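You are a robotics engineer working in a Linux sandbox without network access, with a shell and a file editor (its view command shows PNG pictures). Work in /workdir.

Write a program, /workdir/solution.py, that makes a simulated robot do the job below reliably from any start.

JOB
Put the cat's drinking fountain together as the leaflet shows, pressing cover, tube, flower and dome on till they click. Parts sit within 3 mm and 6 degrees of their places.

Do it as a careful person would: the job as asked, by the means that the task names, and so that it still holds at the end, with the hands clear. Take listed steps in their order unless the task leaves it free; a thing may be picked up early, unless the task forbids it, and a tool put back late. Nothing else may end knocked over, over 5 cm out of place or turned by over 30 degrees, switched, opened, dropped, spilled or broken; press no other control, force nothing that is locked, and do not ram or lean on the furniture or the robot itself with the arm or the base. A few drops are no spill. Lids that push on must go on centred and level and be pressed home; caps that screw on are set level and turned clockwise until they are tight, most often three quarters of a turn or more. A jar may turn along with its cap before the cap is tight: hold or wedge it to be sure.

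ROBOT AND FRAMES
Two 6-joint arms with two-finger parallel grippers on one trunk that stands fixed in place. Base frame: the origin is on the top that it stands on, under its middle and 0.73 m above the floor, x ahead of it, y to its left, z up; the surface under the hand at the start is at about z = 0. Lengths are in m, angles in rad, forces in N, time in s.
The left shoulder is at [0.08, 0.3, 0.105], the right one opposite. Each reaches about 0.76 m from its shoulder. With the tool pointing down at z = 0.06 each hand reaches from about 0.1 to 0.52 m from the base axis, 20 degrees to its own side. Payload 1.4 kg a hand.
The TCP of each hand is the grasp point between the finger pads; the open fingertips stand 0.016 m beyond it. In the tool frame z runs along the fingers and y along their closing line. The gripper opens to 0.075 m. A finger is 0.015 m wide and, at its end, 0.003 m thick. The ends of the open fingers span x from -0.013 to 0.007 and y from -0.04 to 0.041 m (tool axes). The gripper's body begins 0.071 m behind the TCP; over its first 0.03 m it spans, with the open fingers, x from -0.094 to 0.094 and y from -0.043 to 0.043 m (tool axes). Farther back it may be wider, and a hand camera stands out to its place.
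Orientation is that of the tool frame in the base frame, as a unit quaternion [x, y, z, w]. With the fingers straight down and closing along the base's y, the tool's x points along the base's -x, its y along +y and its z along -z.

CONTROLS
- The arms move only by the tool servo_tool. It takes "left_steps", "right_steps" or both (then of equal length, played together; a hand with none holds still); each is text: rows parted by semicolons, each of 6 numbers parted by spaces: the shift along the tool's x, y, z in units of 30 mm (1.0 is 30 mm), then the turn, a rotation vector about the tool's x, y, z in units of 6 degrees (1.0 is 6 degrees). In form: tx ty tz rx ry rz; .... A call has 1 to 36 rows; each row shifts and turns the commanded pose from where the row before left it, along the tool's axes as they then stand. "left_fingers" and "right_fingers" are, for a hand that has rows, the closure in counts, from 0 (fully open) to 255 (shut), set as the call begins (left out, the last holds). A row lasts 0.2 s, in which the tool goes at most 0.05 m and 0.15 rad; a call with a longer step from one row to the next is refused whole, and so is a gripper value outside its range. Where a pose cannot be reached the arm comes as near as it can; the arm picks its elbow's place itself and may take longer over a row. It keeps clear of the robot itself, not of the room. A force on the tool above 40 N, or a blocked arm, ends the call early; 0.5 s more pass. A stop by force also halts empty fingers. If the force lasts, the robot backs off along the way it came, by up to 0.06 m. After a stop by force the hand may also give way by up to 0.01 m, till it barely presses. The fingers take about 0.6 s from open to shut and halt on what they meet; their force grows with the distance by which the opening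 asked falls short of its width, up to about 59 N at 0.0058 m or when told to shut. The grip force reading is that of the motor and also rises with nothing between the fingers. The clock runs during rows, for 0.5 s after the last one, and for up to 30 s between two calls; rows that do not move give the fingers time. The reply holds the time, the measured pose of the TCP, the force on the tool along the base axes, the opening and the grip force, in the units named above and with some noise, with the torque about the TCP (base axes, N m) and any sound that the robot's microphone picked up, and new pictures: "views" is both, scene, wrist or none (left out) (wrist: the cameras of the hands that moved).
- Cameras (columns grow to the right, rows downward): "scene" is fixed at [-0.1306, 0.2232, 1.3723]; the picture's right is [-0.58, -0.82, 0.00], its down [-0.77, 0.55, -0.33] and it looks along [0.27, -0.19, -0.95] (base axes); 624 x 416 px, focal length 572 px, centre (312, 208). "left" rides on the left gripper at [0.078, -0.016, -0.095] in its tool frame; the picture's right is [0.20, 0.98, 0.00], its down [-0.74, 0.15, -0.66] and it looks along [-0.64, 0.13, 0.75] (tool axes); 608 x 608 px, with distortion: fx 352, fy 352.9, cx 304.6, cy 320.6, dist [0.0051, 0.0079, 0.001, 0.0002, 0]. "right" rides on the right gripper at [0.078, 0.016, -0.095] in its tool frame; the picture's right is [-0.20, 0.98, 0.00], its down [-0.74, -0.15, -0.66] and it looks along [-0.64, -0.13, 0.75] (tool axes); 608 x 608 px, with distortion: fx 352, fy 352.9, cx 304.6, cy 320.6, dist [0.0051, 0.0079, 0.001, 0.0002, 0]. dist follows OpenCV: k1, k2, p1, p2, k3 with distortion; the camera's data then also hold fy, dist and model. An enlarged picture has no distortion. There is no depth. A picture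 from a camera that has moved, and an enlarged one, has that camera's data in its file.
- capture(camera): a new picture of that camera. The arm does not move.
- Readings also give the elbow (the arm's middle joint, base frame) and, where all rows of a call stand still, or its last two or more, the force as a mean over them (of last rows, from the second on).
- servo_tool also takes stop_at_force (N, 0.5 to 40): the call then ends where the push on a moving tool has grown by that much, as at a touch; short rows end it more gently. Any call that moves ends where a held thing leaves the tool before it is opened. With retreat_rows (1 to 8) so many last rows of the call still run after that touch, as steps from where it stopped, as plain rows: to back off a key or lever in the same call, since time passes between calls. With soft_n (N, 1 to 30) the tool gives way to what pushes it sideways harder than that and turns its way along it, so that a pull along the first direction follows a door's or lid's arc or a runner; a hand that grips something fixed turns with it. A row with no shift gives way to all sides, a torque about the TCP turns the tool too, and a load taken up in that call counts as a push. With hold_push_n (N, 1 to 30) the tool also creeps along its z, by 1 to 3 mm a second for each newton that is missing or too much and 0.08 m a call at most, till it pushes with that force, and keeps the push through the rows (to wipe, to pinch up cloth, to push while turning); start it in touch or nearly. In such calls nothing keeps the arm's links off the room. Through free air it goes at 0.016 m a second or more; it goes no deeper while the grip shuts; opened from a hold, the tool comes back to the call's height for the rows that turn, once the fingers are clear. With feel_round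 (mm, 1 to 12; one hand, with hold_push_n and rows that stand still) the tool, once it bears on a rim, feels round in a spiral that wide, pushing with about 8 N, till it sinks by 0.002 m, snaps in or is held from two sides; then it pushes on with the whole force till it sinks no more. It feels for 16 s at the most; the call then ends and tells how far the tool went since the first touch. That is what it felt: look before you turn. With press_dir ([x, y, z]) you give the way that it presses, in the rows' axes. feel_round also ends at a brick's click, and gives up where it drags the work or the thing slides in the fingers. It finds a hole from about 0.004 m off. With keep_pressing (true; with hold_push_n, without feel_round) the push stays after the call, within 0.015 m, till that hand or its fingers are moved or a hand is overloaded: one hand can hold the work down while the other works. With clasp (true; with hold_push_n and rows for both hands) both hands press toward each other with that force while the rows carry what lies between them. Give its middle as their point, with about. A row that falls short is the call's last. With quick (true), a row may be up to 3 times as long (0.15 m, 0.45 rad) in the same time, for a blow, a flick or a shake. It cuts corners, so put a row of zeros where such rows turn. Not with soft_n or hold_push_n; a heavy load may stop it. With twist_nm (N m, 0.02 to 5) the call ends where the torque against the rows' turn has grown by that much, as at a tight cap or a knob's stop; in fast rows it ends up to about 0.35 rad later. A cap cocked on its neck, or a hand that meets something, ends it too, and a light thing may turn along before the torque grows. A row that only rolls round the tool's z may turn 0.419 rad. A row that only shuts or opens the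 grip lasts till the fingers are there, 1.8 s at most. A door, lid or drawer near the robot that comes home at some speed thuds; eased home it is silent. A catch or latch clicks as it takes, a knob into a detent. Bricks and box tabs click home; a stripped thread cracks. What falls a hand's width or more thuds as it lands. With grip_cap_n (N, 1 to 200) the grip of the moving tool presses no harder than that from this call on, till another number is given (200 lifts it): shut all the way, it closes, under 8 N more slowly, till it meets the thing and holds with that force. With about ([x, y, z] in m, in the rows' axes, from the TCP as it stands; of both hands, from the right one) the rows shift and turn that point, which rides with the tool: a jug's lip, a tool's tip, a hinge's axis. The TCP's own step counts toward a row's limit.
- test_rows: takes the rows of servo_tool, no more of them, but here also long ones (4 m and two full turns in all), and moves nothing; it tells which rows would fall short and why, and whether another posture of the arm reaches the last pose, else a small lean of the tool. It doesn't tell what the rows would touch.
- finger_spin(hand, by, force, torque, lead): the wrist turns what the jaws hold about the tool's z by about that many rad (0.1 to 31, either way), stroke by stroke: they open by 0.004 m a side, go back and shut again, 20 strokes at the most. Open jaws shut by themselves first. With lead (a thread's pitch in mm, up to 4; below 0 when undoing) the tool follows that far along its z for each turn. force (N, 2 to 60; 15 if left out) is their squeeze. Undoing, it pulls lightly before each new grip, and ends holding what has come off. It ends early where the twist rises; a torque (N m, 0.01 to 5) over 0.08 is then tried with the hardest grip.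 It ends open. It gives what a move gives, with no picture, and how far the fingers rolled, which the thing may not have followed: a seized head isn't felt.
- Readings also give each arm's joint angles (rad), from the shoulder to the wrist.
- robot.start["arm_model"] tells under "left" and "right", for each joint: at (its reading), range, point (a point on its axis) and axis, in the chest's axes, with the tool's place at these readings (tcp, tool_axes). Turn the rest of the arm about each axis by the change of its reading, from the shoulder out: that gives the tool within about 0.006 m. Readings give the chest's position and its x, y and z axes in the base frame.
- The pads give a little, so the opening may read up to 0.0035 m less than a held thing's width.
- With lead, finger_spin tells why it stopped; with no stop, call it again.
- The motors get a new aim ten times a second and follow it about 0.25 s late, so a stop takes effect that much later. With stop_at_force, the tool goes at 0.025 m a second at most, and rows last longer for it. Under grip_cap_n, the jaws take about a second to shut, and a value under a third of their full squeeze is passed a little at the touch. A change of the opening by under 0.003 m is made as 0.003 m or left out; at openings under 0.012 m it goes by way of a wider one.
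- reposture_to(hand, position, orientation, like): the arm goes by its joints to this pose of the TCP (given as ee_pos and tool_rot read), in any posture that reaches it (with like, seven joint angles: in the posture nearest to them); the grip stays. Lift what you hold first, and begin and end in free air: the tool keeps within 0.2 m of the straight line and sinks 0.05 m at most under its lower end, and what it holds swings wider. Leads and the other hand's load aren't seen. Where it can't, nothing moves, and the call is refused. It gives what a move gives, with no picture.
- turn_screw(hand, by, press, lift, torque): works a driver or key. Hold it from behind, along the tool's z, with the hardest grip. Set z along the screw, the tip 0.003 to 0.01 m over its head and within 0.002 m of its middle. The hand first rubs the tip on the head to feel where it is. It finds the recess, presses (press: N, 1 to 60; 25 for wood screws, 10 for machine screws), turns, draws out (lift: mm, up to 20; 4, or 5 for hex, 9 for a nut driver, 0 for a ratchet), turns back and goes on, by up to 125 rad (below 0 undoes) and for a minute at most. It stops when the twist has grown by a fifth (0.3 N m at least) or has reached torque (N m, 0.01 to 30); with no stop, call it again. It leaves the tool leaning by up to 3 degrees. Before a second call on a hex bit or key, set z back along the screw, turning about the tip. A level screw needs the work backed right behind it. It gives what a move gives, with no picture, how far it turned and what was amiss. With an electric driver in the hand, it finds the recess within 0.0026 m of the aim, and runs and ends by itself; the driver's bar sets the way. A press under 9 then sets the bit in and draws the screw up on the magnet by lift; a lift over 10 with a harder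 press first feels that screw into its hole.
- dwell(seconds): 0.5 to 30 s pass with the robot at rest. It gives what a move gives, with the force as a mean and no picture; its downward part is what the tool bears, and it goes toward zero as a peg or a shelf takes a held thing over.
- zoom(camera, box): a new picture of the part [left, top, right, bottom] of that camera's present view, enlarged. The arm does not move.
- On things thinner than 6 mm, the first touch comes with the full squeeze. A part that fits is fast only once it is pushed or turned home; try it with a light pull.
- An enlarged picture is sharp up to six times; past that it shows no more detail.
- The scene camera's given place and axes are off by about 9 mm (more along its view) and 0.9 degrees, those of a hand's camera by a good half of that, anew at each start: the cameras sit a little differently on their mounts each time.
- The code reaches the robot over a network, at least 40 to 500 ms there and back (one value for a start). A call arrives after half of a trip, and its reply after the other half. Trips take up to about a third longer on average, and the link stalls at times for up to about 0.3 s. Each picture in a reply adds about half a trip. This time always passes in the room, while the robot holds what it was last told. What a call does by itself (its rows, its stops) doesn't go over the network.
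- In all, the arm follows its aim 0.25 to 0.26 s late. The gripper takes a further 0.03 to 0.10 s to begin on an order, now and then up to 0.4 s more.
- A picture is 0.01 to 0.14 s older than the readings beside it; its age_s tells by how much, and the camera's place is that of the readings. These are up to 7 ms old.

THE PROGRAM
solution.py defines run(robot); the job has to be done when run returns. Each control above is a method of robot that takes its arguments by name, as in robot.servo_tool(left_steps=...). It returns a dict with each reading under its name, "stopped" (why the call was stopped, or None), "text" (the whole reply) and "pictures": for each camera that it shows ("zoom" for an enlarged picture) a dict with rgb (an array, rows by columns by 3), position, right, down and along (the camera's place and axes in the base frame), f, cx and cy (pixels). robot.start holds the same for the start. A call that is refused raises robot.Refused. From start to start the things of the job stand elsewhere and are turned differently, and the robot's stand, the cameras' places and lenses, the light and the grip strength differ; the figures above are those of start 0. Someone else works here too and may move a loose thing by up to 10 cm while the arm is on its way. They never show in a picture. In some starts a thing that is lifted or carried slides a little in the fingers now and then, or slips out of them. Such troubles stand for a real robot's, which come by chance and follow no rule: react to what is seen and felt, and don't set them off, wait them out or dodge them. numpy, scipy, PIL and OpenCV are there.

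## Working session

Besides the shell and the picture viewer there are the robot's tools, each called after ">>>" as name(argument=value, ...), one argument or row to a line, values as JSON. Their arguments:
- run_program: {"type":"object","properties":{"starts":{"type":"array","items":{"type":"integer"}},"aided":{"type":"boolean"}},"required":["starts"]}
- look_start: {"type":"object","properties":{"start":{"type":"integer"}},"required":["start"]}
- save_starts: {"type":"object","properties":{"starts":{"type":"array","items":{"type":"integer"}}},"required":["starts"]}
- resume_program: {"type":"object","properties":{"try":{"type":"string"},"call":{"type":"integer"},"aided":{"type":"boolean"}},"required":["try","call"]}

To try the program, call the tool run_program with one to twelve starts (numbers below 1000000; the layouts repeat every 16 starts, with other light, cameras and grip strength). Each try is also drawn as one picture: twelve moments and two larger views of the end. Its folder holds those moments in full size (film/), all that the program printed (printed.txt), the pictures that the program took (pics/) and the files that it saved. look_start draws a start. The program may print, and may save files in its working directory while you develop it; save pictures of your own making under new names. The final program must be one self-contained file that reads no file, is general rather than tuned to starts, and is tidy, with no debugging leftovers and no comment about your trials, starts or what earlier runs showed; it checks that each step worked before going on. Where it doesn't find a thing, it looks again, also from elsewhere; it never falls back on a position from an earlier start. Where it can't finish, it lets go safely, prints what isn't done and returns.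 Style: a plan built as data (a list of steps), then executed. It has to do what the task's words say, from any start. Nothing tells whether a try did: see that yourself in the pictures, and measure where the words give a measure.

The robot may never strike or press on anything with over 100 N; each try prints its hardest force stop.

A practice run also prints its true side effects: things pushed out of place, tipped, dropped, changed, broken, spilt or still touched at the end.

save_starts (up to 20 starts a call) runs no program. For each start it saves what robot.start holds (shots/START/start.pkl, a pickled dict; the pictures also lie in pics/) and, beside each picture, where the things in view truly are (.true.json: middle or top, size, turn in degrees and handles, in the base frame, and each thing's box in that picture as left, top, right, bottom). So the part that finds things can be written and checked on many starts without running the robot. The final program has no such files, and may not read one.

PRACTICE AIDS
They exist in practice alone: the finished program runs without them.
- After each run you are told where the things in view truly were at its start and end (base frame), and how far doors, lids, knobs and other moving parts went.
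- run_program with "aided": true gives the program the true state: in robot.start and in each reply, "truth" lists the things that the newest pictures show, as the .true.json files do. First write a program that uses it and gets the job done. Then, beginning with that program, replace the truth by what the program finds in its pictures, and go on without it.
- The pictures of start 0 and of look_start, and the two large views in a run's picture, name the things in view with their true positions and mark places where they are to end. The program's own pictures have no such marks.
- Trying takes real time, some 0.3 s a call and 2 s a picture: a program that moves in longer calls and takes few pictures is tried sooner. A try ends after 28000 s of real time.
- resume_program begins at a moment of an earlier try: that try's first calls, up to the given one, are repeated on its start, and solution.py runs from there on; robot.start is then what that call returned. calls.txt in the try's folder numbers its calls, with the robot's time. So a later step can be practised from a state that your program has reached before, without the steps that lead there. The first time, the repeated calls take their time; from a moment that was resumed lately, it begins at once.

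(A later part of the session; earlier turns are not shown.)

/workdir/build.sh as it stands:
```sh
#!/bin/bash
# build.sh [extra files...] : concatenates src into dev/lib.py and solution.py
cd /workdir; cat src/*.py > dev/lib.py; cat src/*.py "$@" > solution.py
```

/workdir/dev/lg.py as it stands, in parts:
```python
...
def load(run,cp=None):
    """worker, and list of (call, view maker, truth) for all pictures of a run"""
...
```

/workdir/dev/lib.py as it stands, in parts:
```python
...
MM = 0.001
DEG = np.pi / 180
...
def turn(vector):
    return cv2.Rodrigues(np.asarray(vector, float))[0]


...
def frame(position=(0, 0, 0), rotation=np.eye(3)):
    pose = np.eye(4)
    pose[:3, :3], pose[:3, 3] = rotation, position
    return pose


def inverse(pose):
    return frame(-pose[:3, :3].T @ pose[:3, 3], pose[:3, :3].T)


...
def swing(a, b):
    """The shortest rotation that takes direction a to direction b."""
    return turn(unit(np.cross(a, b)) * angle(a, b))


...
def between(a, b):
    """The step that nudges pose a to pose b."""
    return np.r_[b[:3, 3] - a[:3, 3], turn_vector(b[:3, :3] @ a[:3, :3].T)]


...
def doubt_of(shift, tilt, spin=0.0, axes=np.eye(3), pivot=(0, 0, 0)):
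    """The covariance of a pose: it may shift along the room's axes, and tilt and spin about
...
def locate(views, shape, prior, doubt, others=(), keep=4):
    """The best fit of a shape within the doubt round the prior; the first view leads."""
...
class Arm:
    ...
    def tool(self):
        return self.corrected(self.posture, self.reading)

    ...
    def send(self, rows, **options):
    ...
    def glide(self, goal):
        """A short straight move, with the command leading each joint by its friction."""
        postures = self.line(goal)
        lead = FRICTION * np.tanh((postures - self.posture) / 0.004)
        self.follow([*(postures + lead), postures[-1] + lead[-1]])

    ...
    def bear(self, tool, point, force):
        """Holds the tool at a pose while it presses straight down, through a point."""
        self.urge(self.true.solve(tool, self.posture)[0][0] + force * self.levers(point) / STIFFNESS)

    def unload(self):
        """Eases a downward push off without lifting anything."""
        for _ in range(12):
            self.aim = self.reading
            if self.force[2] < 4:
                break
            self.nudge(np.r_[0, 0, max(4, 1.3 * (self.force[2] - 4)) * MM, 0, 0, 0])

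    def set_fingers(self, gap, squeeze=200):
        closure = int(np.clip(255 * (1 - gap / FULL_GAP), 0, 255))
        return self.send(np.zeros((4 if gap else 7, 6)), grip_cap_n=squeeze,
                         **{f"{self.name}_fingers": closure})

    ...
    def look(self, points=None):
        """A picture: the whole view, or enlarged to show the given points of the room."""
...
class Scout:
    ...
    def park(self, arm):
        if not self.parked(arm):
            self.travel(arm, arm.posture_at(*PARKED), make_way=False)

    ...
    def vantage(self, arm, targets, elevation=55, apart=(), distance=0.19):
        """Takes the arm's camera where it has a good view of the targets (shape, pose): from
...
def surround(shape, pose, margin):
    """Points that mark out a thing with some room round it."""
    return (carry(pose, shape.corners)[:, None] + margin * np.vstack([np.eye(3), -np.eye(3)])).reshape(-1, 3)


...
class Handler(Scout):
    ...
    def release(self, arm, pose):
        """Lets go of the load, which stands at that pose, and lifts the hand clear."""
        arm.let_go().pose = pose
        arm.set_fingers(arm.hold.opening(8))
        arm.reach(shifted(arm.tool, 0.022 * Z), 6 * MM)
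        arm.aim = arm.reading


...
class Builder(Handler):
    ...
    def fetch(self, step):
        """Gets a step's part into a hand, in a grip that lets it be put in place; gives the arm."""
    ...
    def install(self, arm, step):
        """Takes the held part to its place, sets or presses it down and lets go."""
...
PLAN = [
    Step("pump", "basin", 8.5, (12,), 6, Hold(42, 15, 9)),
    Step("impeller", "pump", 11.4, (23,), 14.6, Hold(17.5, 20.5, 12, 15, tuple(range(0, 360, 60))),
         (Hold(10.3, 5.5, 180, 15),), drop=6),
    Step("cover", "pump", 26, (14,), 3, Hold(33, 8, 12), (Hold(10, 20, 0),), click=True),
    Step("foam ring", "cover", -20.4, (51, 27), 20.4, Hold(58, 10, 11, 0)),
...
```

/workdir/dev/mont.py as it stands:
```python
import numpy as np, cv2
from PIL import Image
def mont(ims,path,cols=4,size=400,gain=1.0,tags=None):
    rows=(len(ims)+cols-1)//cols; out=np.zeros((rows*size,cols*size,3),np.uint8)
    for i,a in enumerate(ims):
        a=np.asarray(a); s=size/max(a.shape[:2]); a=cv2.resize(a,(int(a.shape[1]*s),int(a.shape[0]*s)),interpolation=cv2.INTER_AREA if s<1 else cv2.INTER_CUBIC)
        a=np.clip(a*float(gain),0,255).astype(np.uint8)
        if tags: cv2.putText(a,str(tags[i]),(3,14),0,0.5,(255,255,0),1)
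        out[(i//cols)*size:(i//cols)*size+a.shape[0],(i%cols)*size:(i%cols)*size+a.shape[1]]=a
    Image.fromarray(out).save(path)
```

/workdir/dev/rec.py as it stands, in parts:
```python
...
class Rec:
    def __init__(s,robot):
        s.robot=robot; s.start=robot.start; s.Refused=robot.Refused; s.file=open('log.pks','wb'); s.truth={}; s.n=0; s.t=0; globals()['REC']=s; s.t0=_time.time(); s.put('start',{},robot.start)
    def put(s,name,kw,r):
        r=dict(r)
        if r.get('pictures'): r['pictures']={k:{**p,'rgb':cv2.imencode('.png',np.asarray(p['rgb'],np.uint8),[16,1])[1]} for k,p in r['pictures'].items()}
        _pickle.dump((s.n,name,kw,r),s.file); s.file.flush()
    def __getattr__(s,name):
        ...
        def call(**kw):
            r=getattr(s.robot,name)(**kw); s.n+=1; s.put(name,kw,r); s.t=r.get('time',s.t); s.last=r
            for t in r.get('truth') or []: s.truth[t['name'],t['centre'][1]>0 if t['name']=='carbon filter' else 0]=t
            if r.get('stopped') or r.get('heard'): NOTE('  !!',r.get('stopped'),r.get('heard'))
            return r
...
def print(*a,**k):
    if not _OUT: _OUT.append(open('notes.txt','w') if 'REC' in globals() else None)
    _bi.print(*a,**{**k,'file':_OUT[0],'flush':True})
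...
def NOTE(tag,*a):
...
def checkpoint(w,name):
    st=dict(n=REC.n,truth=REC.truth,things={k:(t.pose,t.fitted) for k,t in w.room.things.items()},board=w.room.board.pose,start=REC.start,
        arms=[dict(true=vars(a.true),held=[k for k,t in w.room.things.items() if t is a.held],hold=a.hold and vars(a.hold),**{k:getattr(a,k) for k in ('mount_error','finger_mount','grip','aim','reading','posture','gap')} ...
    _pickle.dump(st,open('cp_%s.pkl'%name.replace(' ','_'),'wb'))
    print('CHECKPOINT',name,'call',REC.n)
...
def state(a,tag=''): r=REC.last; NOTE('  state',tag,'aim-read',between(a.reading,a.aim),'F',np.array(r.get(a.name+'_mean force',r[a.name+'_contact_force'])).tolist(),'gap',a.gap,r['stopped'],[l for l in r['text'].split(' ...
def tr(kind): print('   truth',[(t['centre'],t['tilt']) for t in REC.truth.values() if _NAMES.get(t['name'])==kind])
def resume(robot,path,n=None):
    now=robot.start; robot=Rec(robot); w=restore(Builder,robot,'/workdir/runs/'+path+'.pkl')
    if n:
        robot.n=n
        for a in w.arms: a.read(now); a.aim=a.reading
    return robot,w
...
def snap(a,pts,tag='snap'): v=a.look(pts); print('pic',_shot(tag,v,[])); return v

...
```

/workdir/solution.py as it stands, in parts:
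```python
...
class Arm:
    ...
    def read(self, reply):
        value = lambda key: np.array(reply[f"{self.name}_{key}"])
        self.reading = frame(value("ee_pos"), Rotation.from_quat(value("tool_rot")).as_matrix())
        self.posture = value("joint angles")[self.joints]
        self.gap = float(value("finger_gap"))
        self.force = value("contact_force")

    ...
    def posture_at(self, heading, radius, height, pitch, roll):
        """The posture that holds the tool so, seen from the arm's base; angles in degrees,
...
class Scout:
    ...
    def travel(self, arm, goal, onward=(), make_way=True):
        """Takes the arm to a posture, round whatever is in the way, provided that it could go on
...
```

View /workdir/pics/leaf.png

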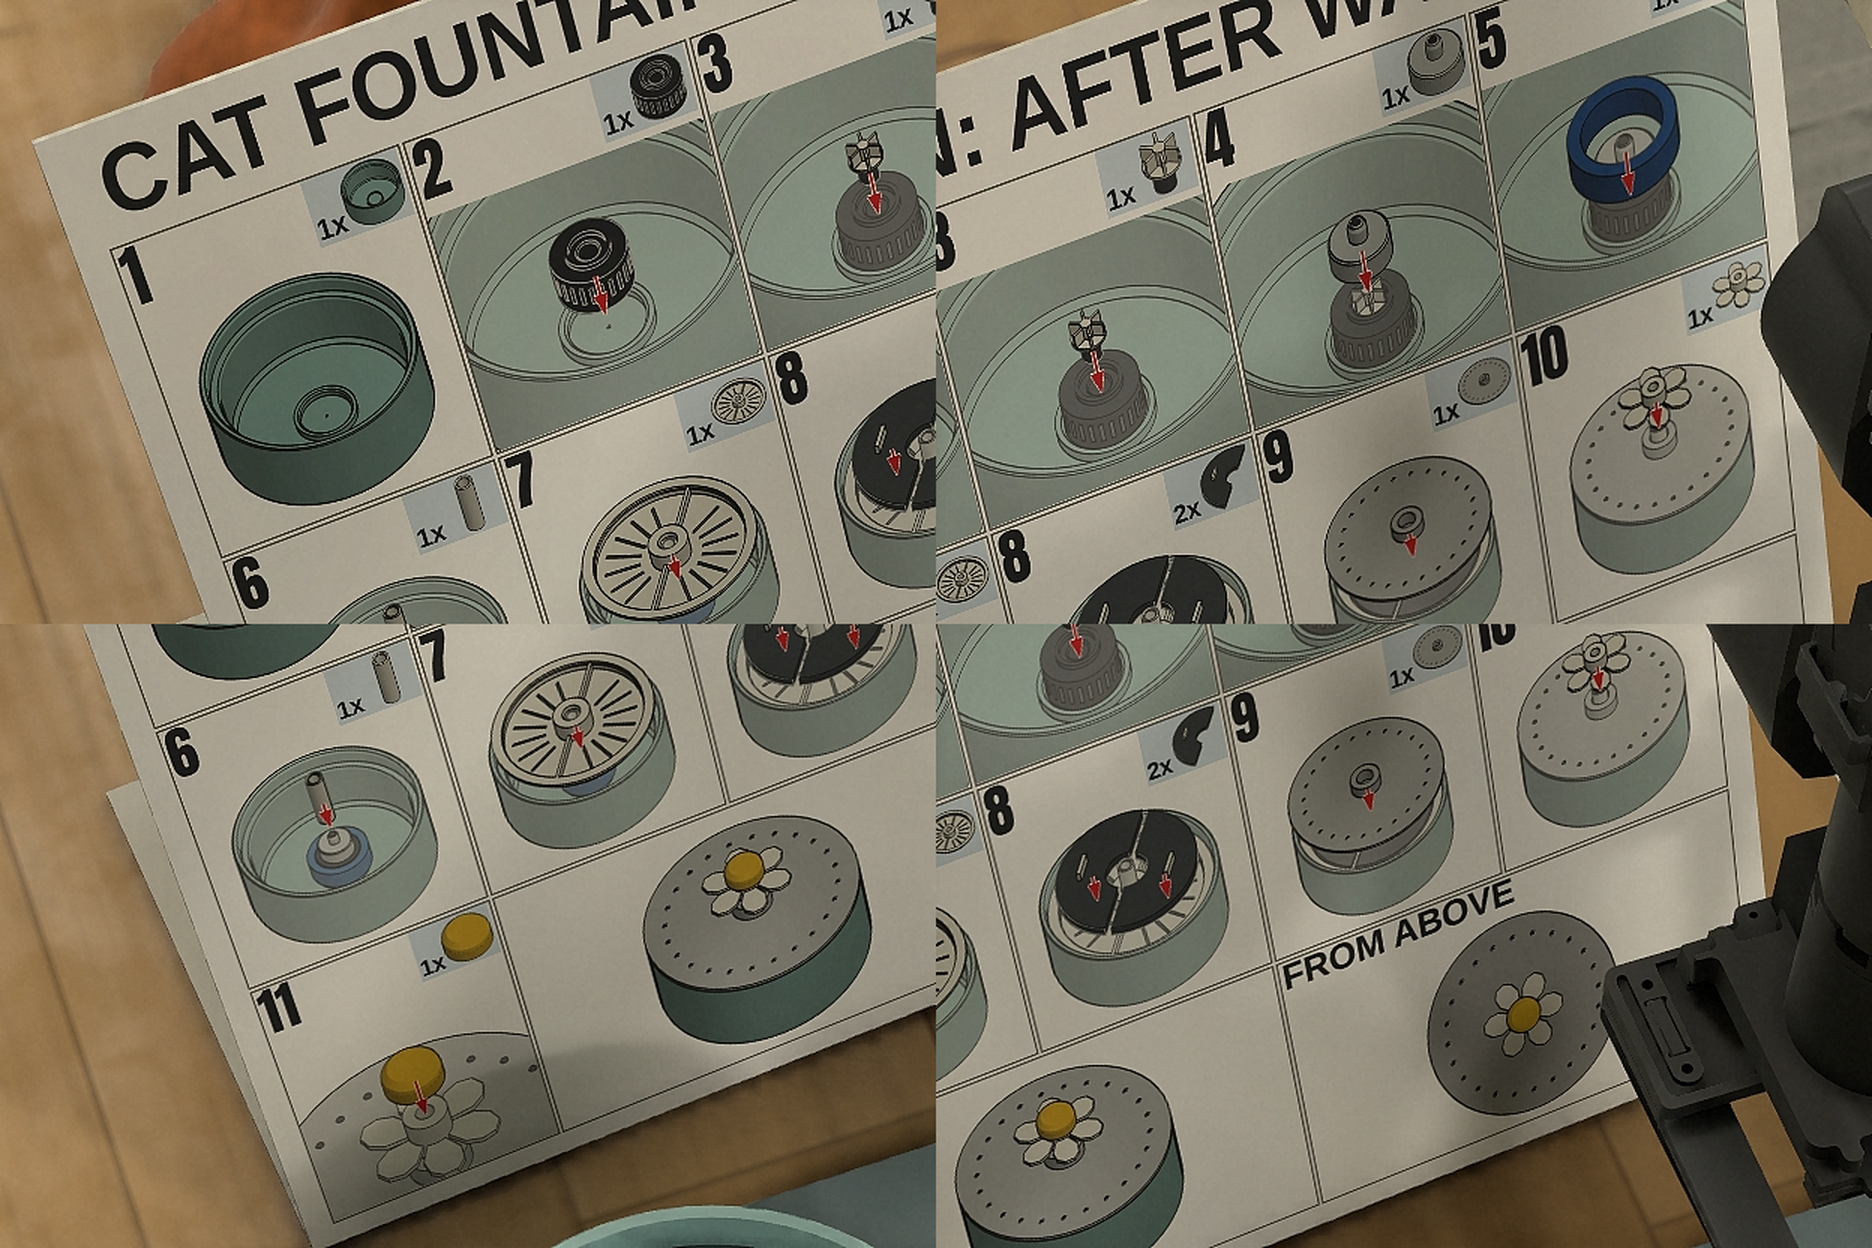

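```bash
cd /workdir/dev; cat > t38.py <<'E'
from lg import *
from mont import *
ims=[];tags=[]
for run in ('029_start1','030_start1','033_start1','034_start1'):
    d=glob.glob(f'/workdir/runs/{run}')[0]
    try: log=pickle.load(open(d+'/log.pkl','rb'))
    except Exception as e: print(run,e); continue
    for i,(name,kw,r) in enumerate(log):
        if name=='zoom':
            ts=[t for t in r.get('truth') or [] if 'tube' in t['name']]
            p=r['pictures']['zoom']
            if ts and p['f']>700: print(run,i,kw['camera'],round(p['f']),ts[0]['centre'],ts[0]['yaw'],ts[0]['tilt'],ts[0].get('box'))
E
python t38.py | head -70
```

```text
029_start1 3 left 969 [0.129, 0.225, 0.008] -100.0 90 None
029_start1 11 right 1741 [0.129, 0.225, 0.008] -100.0 90 None
029_start1 12 left 1076 [0.129, 0.225, 0.008] -100.0 90 None
029_start1 17 right 1714 [0.129, 0.225, 0.008] -100.0 90 None
029_start1 18 left 1071 [0.129, 0.225, 0.008] -100.0 90 None
029_start1 20 right 1770 [0.129, 0.225, 0.008] -100.0 90 None
029_start1 21 left 1071 [0.129, 0.225, 0.008] -100.0 90 None
029_start1 26 right 1769 [0.129, 0.225, 0.008] -100.0 90 None
029_start1 27 left 1127 [0.129, 0.225, 0.008] -100.0 90 None
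029_start1 31 left 1597 [0.129, 0.225, 0.008] -100.0 90 None
029_start1 34 left 1634 [0.129, 0.225, 0.008] -100.0 90 None
029_start1 40 left 1076 [0.129, 0.225, 0.008] -100.0 90 None
029_start1 46 left 927 [0.129, 0.227, 0.029] 99.0 93 None
029_start1 51 left 904 [0.324, 0.081, 0.147] 120.0 62 None
029_start1 57 right 1437 [0.325, 0.081, 0.147] 120.0 62 None
029_start1 68 right 1164 [0.325, 0.081, 0.147] 120.0 62 None
029_start1 71 right 1145 [0.375, -0.013, 0.106] -1.0 1 None
029_start1 76 left 1403 [0.377, -0.016, 0.099] -2.0 0 None
029_start1 77 right 935 [0.377, -0.016, 0.099] -2.0 0 None
029_start1 79 left 1384 [0.375, -0.014, 0.1] -1.0 0 None
029_start1 80 right 931 [0.375, -0.014, 0.1] -1.0 0 None
029_start1 99 left 1577 [0.398, 0.011, 0.046] -69.0 148 None
030_start1 1 left 1460 [0.376, -0.013, 0.096] -1.0 1 None
030_start1 4 left 1577 [0.376, -0.013, 0.096] -3.0 3 None
030_start1 18 right 1121 [0.422, 0.014, 0.025] -163.0 90 None
033_start1 3 right 1145 [0.375, -0.013, 0.106] -1.0 1 None
033_start1 8 left 1375 [0.377, -0.015, 0.102] -2.0 0 None
033_start1 9 right 915 [0.377, -0.015, 0.102] -2.0 0 None
033_start1 12 left 1366 [0.376, -0.015, 0.102] -2.0 1 None
033_start1 13 right 915 [0.376, -0.015, 0.102] -2.0 1 None
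033_start1 17 left 1384 [0.375, -0.015, 0.1] -2.0 1 None
033_start1 18 right 939 [0.375, -0.014, 0.1] -2.0 1 None
033_start1 20 left 1350 [0.375, -0.016, 0.102] -2.0 1 None
033_start1 21 right 931 [0.375, -0.016, 0.102] -2.0 1 None
033_start1 24 left 1358 [0.375, -0.015, 0.101] -1.0 1 None
033_start1 25 right 935 [0.375, -0.015, 0.101] -1.0 1 None
033_start1 27 left 1510 [0.375, -0.015, 0.09] -1.0 1 None
033_start1 28 right 1001 [0.375, -0.015, 0.09] -1.0 1 None
033_start1 39 right 1121 [0.375, -0.015, 0.086] -1.0 0 None
034_start1 3 left 706 [0.375, -0.015, 0.086] -1.0 0 None
034_start1 29 right 831 [0.375, -0.015, 0.086] -1.0 0 None
034_start1 32 right 938 [0.375, -0.015, 0.086] -1.0 0 None
034_start1 35 right 934 [0.375, -0.015, 0.086] -1.0 0 None
034_start1 37 right 930 [0.375, -0.015, 0.086] -1.0 0 None
034_start1 39 right 950 [0.375, -0.015, 0.086] -1.0 0 None
034_start1 47 right 816 [0.375, -0.015, 0.086] -1.0 0 None
034_start1 50 right 845 [0.375, -0.015, 0.086] -1.0 0 None
034_start1 74 left 774 [0.375, -0.015, 0.086] -1.0 0 None
034_start1 79 left 776 [0.375, -0.015, 0.086] -1.0 0 None
034_start1 87 left 782 [0.375, -0.015, 0.086] -1.0 0 None
034_start1 95 left 782 [0.375, -0.015, 0.086] -2.0 0 None
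034_start1 103 left 782 [0.375, -0.015, 0.086] -2.0 0 None
034_start1 107 left 782 [0.375, -0.015, 0.086] -2.0 0 None
034_start1 110 left 782 [0.375, -0.015, 0.086] -2.0 0 None
034_start1 119 right 934 [0.375, -0.015, 0.086] -2.0 0 None
034_start1 122 left 940 [0.375, -0.015, 0.086] -2.0 0 None
034_start1 125 left 780 [0.375, -0.015, 0.086] -2.0 0 None
034_start1 148 right 871 [0.375, -0.015, 0.086] -2.0 0 None
034_start1 156 right 864 [0.375, -0.015, 0.086] -2.0 0 None
034_start1 164 right 868 [0.375, -0.015, 0.086] -1.0 0 None
034_start1 172 right 868 [0.375, -0.015, 0.086] -1.0 0 None
034_start1 180 right 868 [0.375, -0.015, 0.086] -1.0 0 None
034_start1 183 right 868 [0.375, -0.015, 0.086] -1.0 0 None
034_start1 218 left 785 [0.375, -0.015, 0.086] -1.0 0 None
034_start1 221 left 772 [0.375, -0.015, 0.086] -1.0 0 None
034_start1 225 left 754 [0.375, -0.015, 0.086] -1.0 0 None
034_start1 227 left 789 [0.375, -0.015, 0.086] -1.0 0 None
034_start1 242 left 1191 [0.375, -0.015, 0.086] -1.0 0 None
034_start1 245 left 1347 [0.375, -0.015, 0.086] -1.0 0 None
034_start1 250 left 1029 [0.375, -0.015, 0.086] -1.0 0 NoneTraceback (most recent call last):
  File "/workdir/dev/t38.py", line 12, in <module>
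    if ts and p['f']>700: print(run,i,kw['camera'],round(p['f']),ts[0]['centre'],ts[0]['yaw'],ts[0]['tilt'],ts[0].get('box'))
                          ~~~~~^^^^^^^^^^^^^^^^^^^^^^^^^^^^^^^^^^^^^^^^^^^^^^^^^^^^^^^^^^^^^^^^^^^^^^^^^^^^^^^^^^^^^^^^^^^^^^
  File "<string>", line 29, in print
BrokenPipeError: [Errno 32] Broken pipe
Exception ignored on flushing sys.stdout:
BrokenPipeError: [Errno 32] Broken pipe
```

```bash
cd /workdir/dev; cat > t38.py <<'E'
from lg import *
from mont import *
ims=[];tags=[]
for run,ns in (('029_start1',(31,34,40,46,51,57,68,71)),('033_start1',(39,))):
    d=glob.glob(f'/workdir/runs/{run}')[0]
    log=pickle.load(open(d+'/log.pkl','rb'))
    for i in ns:
        p=log[i][2]['pictures']['zoom']; rgb=np.asarray(p['rgb'])
        ims.append(np.clip(rgb*(190/max(40,np.percentile(rgb,93))),0,255).astype(np.uint8)); tags.append(str(i))
mont(ims,'/workdir/pics/a.png',cols=3,size=530,tags=tags)
E
python t38.py
```

```text
(no output)
```

View /workdir/pics/a.png

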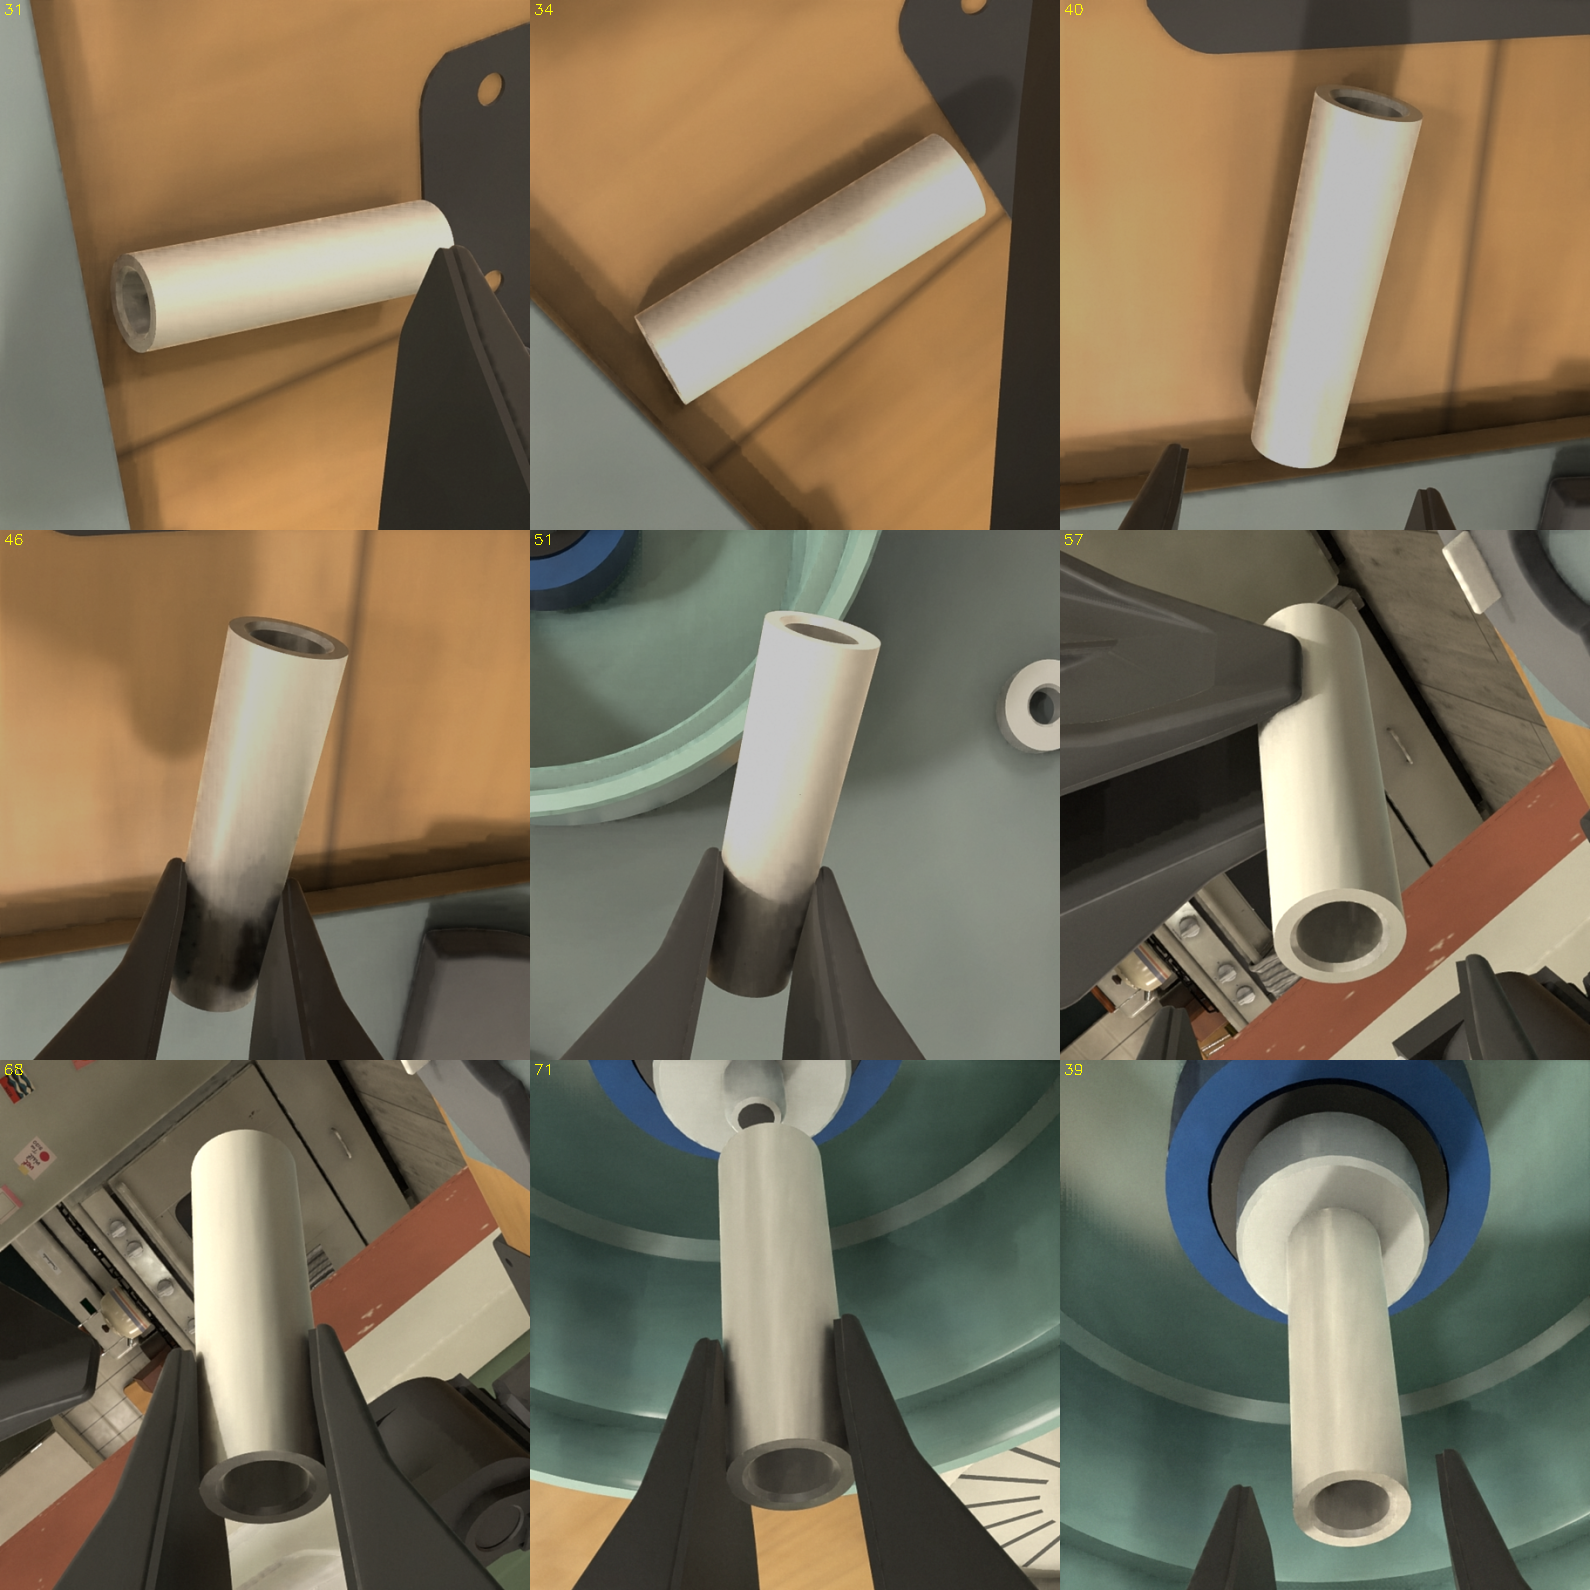

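```bash
cd /workdir; cat runs/035_start101/printed.txt | tail; cat runs/034_start1/printed.txt | tail -32 | cut -c1-180; for s in 100 102; do grep "push" runs/035_start$s/notes.txt | cut -c1-120; done; sed -n 738,748p runs/035_start101/calls.txt | cut -c1-150
```

```text
ENDED flower False real 5063 cpu 251 rss 364
#766 t1347 compare l pic 82 0.44/256 0.00/0 [0. 0. 0.] [-1.2  0.7  2.1 -0.8  0.4 -0.5]
#766 t1347 measure [0. 0. 0. 0. 0. 0.] to home [-0.   0.1  7.2  0.3  0.3 -0. ]
#771 t1358 push 8 False [-1.3  1.3 -0.   0.2 -0.1  0. ] [0.2, 0.3, 8.5]
#772 t1359 push 13 False [-1.6  1.3 -1.3  0.2  0.1  0. ] [-3.2, 3.3, 8.8]
#773 t1360 push 18 False [-2.1  1.6 -2.5  0.5  0.4 -0.1] [-2.7, 3.8, 14.6]
#774 t1362 push 23 True [-2.6  2.2 -4.4  0.7  0.6 -0.1] [-1.6, 1.5, 20.1]
#775 t1364 set [-0.3  1.3 -0.5  0.1  0.1 -0. ] [-4.5, 3.8, -0.5]
#778 t1368 compare l pic 83 0.53/313 0.00/0 [0. 0. 0.] [ 0.   1.5  2.2 -0.4 -0.3  0.1]
#778 t1368 check [0. 0. 0. 0. 0. 0.] True
#781 t1373 compare l pic 84 0.54/350 0.00/0 [0. 0. 0.] [-1.  -0.1  2.  -0.2 -0.5 -0. ]
#781 t1373 check [0. 0. 0. 0. 0. 0.] True
#784 t1380 compare l pic 85 0.57/348 0.00/0 [0. 0. 0.] [ 0.6  0.5  2.7 -0.3  0.  -0.1]
#784 t1380 check [0. 0. 0. 0. 0. 0.] True
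flower: the flower does not sit in its place
#790 t1392 inspect flower sup 0.53 n295 err[-0.8  0.9  0. ] tilt 0.3/0 pic 86
#798 t1410 take flower sup 0.60 n317 err[-0.7 -0.2 -0.2] tilt 0.3/0 pic 87 [ 0.1 -1.2 -0.2 -0.3 -0.3 -0.3]
#803 t1418 reached [ 0.   0.3 -0.  -0.   0.  -0.2]
#804 t1421 gap 0.0229
#806 t1422 grip flower sup 0.54 n251 err[ 0.1 -0.7  0.5] tilt 1.8/2 pic 88 [ 0.3 -0.4 -0.4  0.4  0.   0.2]
#809 t1424 grip flower sup 0.52 n254 err[ 0.2 -0.4  0. ] tilt 1.4/2 pic 89 [0.3 0.1 0.4 0.1 0.1 0. ]
#815 t1436 compare l pic 90 0.58/210 0.20/47 [-2.7 -5.4  0.3] [-4.5 -6.5  0.6 -0.6  0.4  0.1]
#816 t1436 compare r pic 91 0.53/254 0.27/7 [-0.  0.  0.] [-0.1  0.2 -0.   0.2  0.2  0.3]
#816 t1436 measure [0. 0. 0. 0. 0. 0.] to home [ 0.3 -0.5 13.3 -0.1  0.2  0. ]
flower: the flower and its seat cannot be seen
#819 t1438 grip flower sup 0.55 n256 err[-1.2  0.6  0.4] tilt 0.6/1 pic 92 [ 0.   0.3 -0.1 -0.1 -0.  -0.1]
#823 t1448 compare l pic 93 0.57/195 0.00/10 [ 0. -0.  0.] [ 1.1 -1.   0.1 -0.2  0.3  0.3]
#824 t1448 compare r pic 94 0.54/256 0.00/0 [0. 0. 0.] [-0.1 -0.  -0.2  0.1  0.   0.1]
#824 t1448 measure [0. 0. 0. 0. 0. 0.] to home [-0.6 -0.3 13.  -0.3  0.3 -0.2]
flower: the flower and its seat cannot be seen
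STEP flower False real 589
   truth [([0.375, -0.016, 0.131], 1)]
CHECKPOINT flower call 824
#215 t425 push 8 False [-0.1 -0.3  0.2  0.2  0.1 -0.1] [-0.6, 0.2, 7.2]
#216 t426 push 13 False [-0.2 -0.2 -0.5  0.3  0.  -0.2] [-1.8, 1.9, 12.0]
#217 t427 push 18 False [ 0.1  0.5 -1.2  0.3  0.  -0.1] [-0.9, 0.4, 17.2]
#218 t429 push 23 True [-0.7  0.2 -2.9  0.5  0.2 -0.2] [-1.7, 1.5, 20.3]
foam ring: the left arm's push ended early (None)
foam ring: the left arm's push ended early (None)
#263 t543 push 8 False [-0.3 -0.5 -0.1 -0.1  0.  -0. ] [-3.3, 2.6, 6.1]
#264 t545 push 13 False [-0.1 -0.1 -0.8 -0.1  0.2 -0. ] [-0.5, 0.9, 11.9]
#265 t546 push 18 False [-0.5 -0.1 -1.7 -0.1  0.2 -0. ] [-0.2, -0.6, 15.3]
#266 t548 push 23 True [-2.2 -0.8 -3.8  0.1  0.4 -0.1] [-3.9, 4.8, 16.9]
738 1343.2 s zoom
739 1345.2 s servo_tool
740 1345.3 s zoom
741 1345.8 s zoom
742 1347.1 s servo_tool
743 1347.3 s test_rows
744 1352.9 s servo_tool
745 1355.0 s servo_tool
746 1356.8 s servo_tool
747 1358.2 s servo_tool
748 1359.6 s servo_tool
```

```bash
cd /workdir; cat > dev/x5.py <<'E'
def run(robot):
    robot,w=resume(robot,'035_start101/cp_plate',741)
    try: exp(robot,w)
    except Exception: print(_tb.format_exc())
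def exp(robot,w):
    a,b=w.arms; step=PLAN[9]; part=w.room['flower']; plate=w.room['plate']; tube=w.room['tube']
    plate.pose=frame([.376,-.014,.078]); tube.pose=frame([.376,-.0145,.057])
    pose=frame([.377,-.014,.112]); part.pose=None
    v=a.look(surround(part.shape,pose,8*MM))
    pose=max((locate([v],part.shape,pose@frame(rotation=turn(s*DEG*Z)),doubt_of(2*MM,1*DEG,6*DEG)) for s in range(0,60,10)),key=lambda f:f.support).pose
    a.held,a.hold,a.grip=part,step.hold,inverse(a.tool)@pose
    def rel(tag,arms=None):
        out=[]
        for c in arms or w.arms:
            p=a.tool@a.grip if a.held is part else part.pose
            v=c.look(surround(plate.shape,plate.pose,5*MM)); v.blockers=[x for x in v.blockers if x[0] is not part.shape]
            base=locate([v],plate.shape,plate.pose,doubt_of(2.5*MM,.5*DEG),[(part.shape,p)])
            f=locate([v],part.shape,p,doubt_of(3*MM,1.5*DEG,2*DEG),[(plate.shape,base.pose)])
            out+=[c.name[0],round(f.support,2),between(base.pose,f.pose)*[1,1,1,1,1,0]]
        NOTE(tag,*out,a.clicked,a.force.tolist(),[(t['centre'],t['tilt']) for t in REC.truth.values() if t['name'] in('flower spout','riser tube')])
    rel('start')
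    home=frame(pose[:3,3]-Z*.0047,swing(pose[:3,2],Z)@pose[:3,:3]); tool=home@inverse(a.grip); pt=home[:3,3]
    a.glide(tool); rel('glided')
    a.set_fingers(0,50)
    for f in 4,8,13,18,23,28,33:
        try: a.bear(tool,pt,f); rel('bear %d'%f); state(a)
        except Mishap as e: NOTE('M',str(e))
        if a.clicked: break
    if not a.clicked:
        a.bear(tool,pt,6); rel('eased')
        w.park(b)
        down=(a.reading[:3,:3].T@-Z).tolist()
        for f in 20,30,30:
            r=a.send(np.zeros((20,6)),hold_push_n=f,press_dir=down); state(a); rel('hold_push %d'%f,[a])
            if a.clicked: break
        a.unload(); rel('unloaded',[a])
    else: a.bear(tool,pt,4)
    w.release(a,home); rel('released',[a]); checkpoint(w,'flower')
    part.fitted=True
    w.vantage(b,[(part.shape,part.pose)],20,[],0.2); rel('side',[b]); snap(b,surround(part.shape,part.pose,12*MM))
    step=PLAN[10]
    arm=w.fetch(step); checkpoint(w,'dome_held')
    snap(arm,surround(arm.held.shape,arm.tool@arm.grip,8*MM))
    w.vantage(arm.other,[(arm.held.shape,arm.tool@arm.grip)],0,[],0.2); snap(arm.other,surround(arm.held.shape,arm.tool@arm.grip,8*MM))
    try: w.install(arm,step)
    except Mishap as e: NOTE('M',str(e))
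    tr('dome'); tr('flower')
E
./build.sh dev/rec.py dev/x5.py
```

```text
(no output)
```

>>> resume_program(
  try="035_start101",
  call=741,
  aided=true,
)

```text
start 101: the program ran to its end; ended at 1354 s after 10 calls; force stops 0; side effects: wf flower is still touched; picture: runs/036_start101/film.png
truly, at the start (base frame, m): cordless pump middle [0.167, 0.097, 0.024], turned 14.0 degrees; impeller middle [0.283, -0.151, 0.021], turned 81.0 degrees; foam ring middle [0.178, -0.138, 0.019], turned -99.0 degrees; filter dish middle [0.422, 0.281, 0.022], turned -80.0 degrees; carbon filter middle [0.243, 0.307, 0.019], turned 90.0 degrees; carbon filter middle [0.2, -0.337, 0.019], turned -178.0 degrees; drinking plate middle [0.4, -0.225, 0.021], turned -90.0 degrees; impeller cover middle [0.174, -0.061, 0.021], turned 106.0 degrees; riser tube middle [0.285, 0.164, 0.017], turned -29.0 degrees; flower spout middle [0.18, 0.208, 0.022], turned 165.0 degrees; flower dome middle [0.249, -0.025, 0.018], turned 167.0 degrees; fountain leaflet middle [0.64, -0.133, 0.133], turned -86.0 degrees; fountain basin middle [0.375, -0.015, 0.047], turned -90.0 degrees; drying board middle [0.33, -0.015, 0.012], turned -90.0 degrees; linen napkin middle [0.568, -0.602, 0.131], its own corners [[0.735, -0.441, 0.132], [0.431, -0.437, 0.134], [0.413, -0.744, 0.131], [0.718, -0.749, 0.131]], 100% lying open
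truly, at the end (base frame, m): filter dish middle [0.376, -0.014, 0.072], turned -100.0 degrees; drinking plate middle [0.376, -0.014, 0.09], turned -148.0 degrees; riser tube middle [0.377, -0.015, 0.086], turned 23.0 degrees; flower spout middle [0.377, -0.015, 0.12], turned -140.0 degrees; flower dome middle [0.249, -0.025, 0.018], turned 167.0 degrees; fountain basin middle [0.376, -0.014, 0.047], turned -90.0 degrees; drying board middle [0.33, -0.015, 0.012], turned -90.0 degrees; fountain leaflet middle [0.64, -0.133, 0.133], turned -86.0 degrees
```

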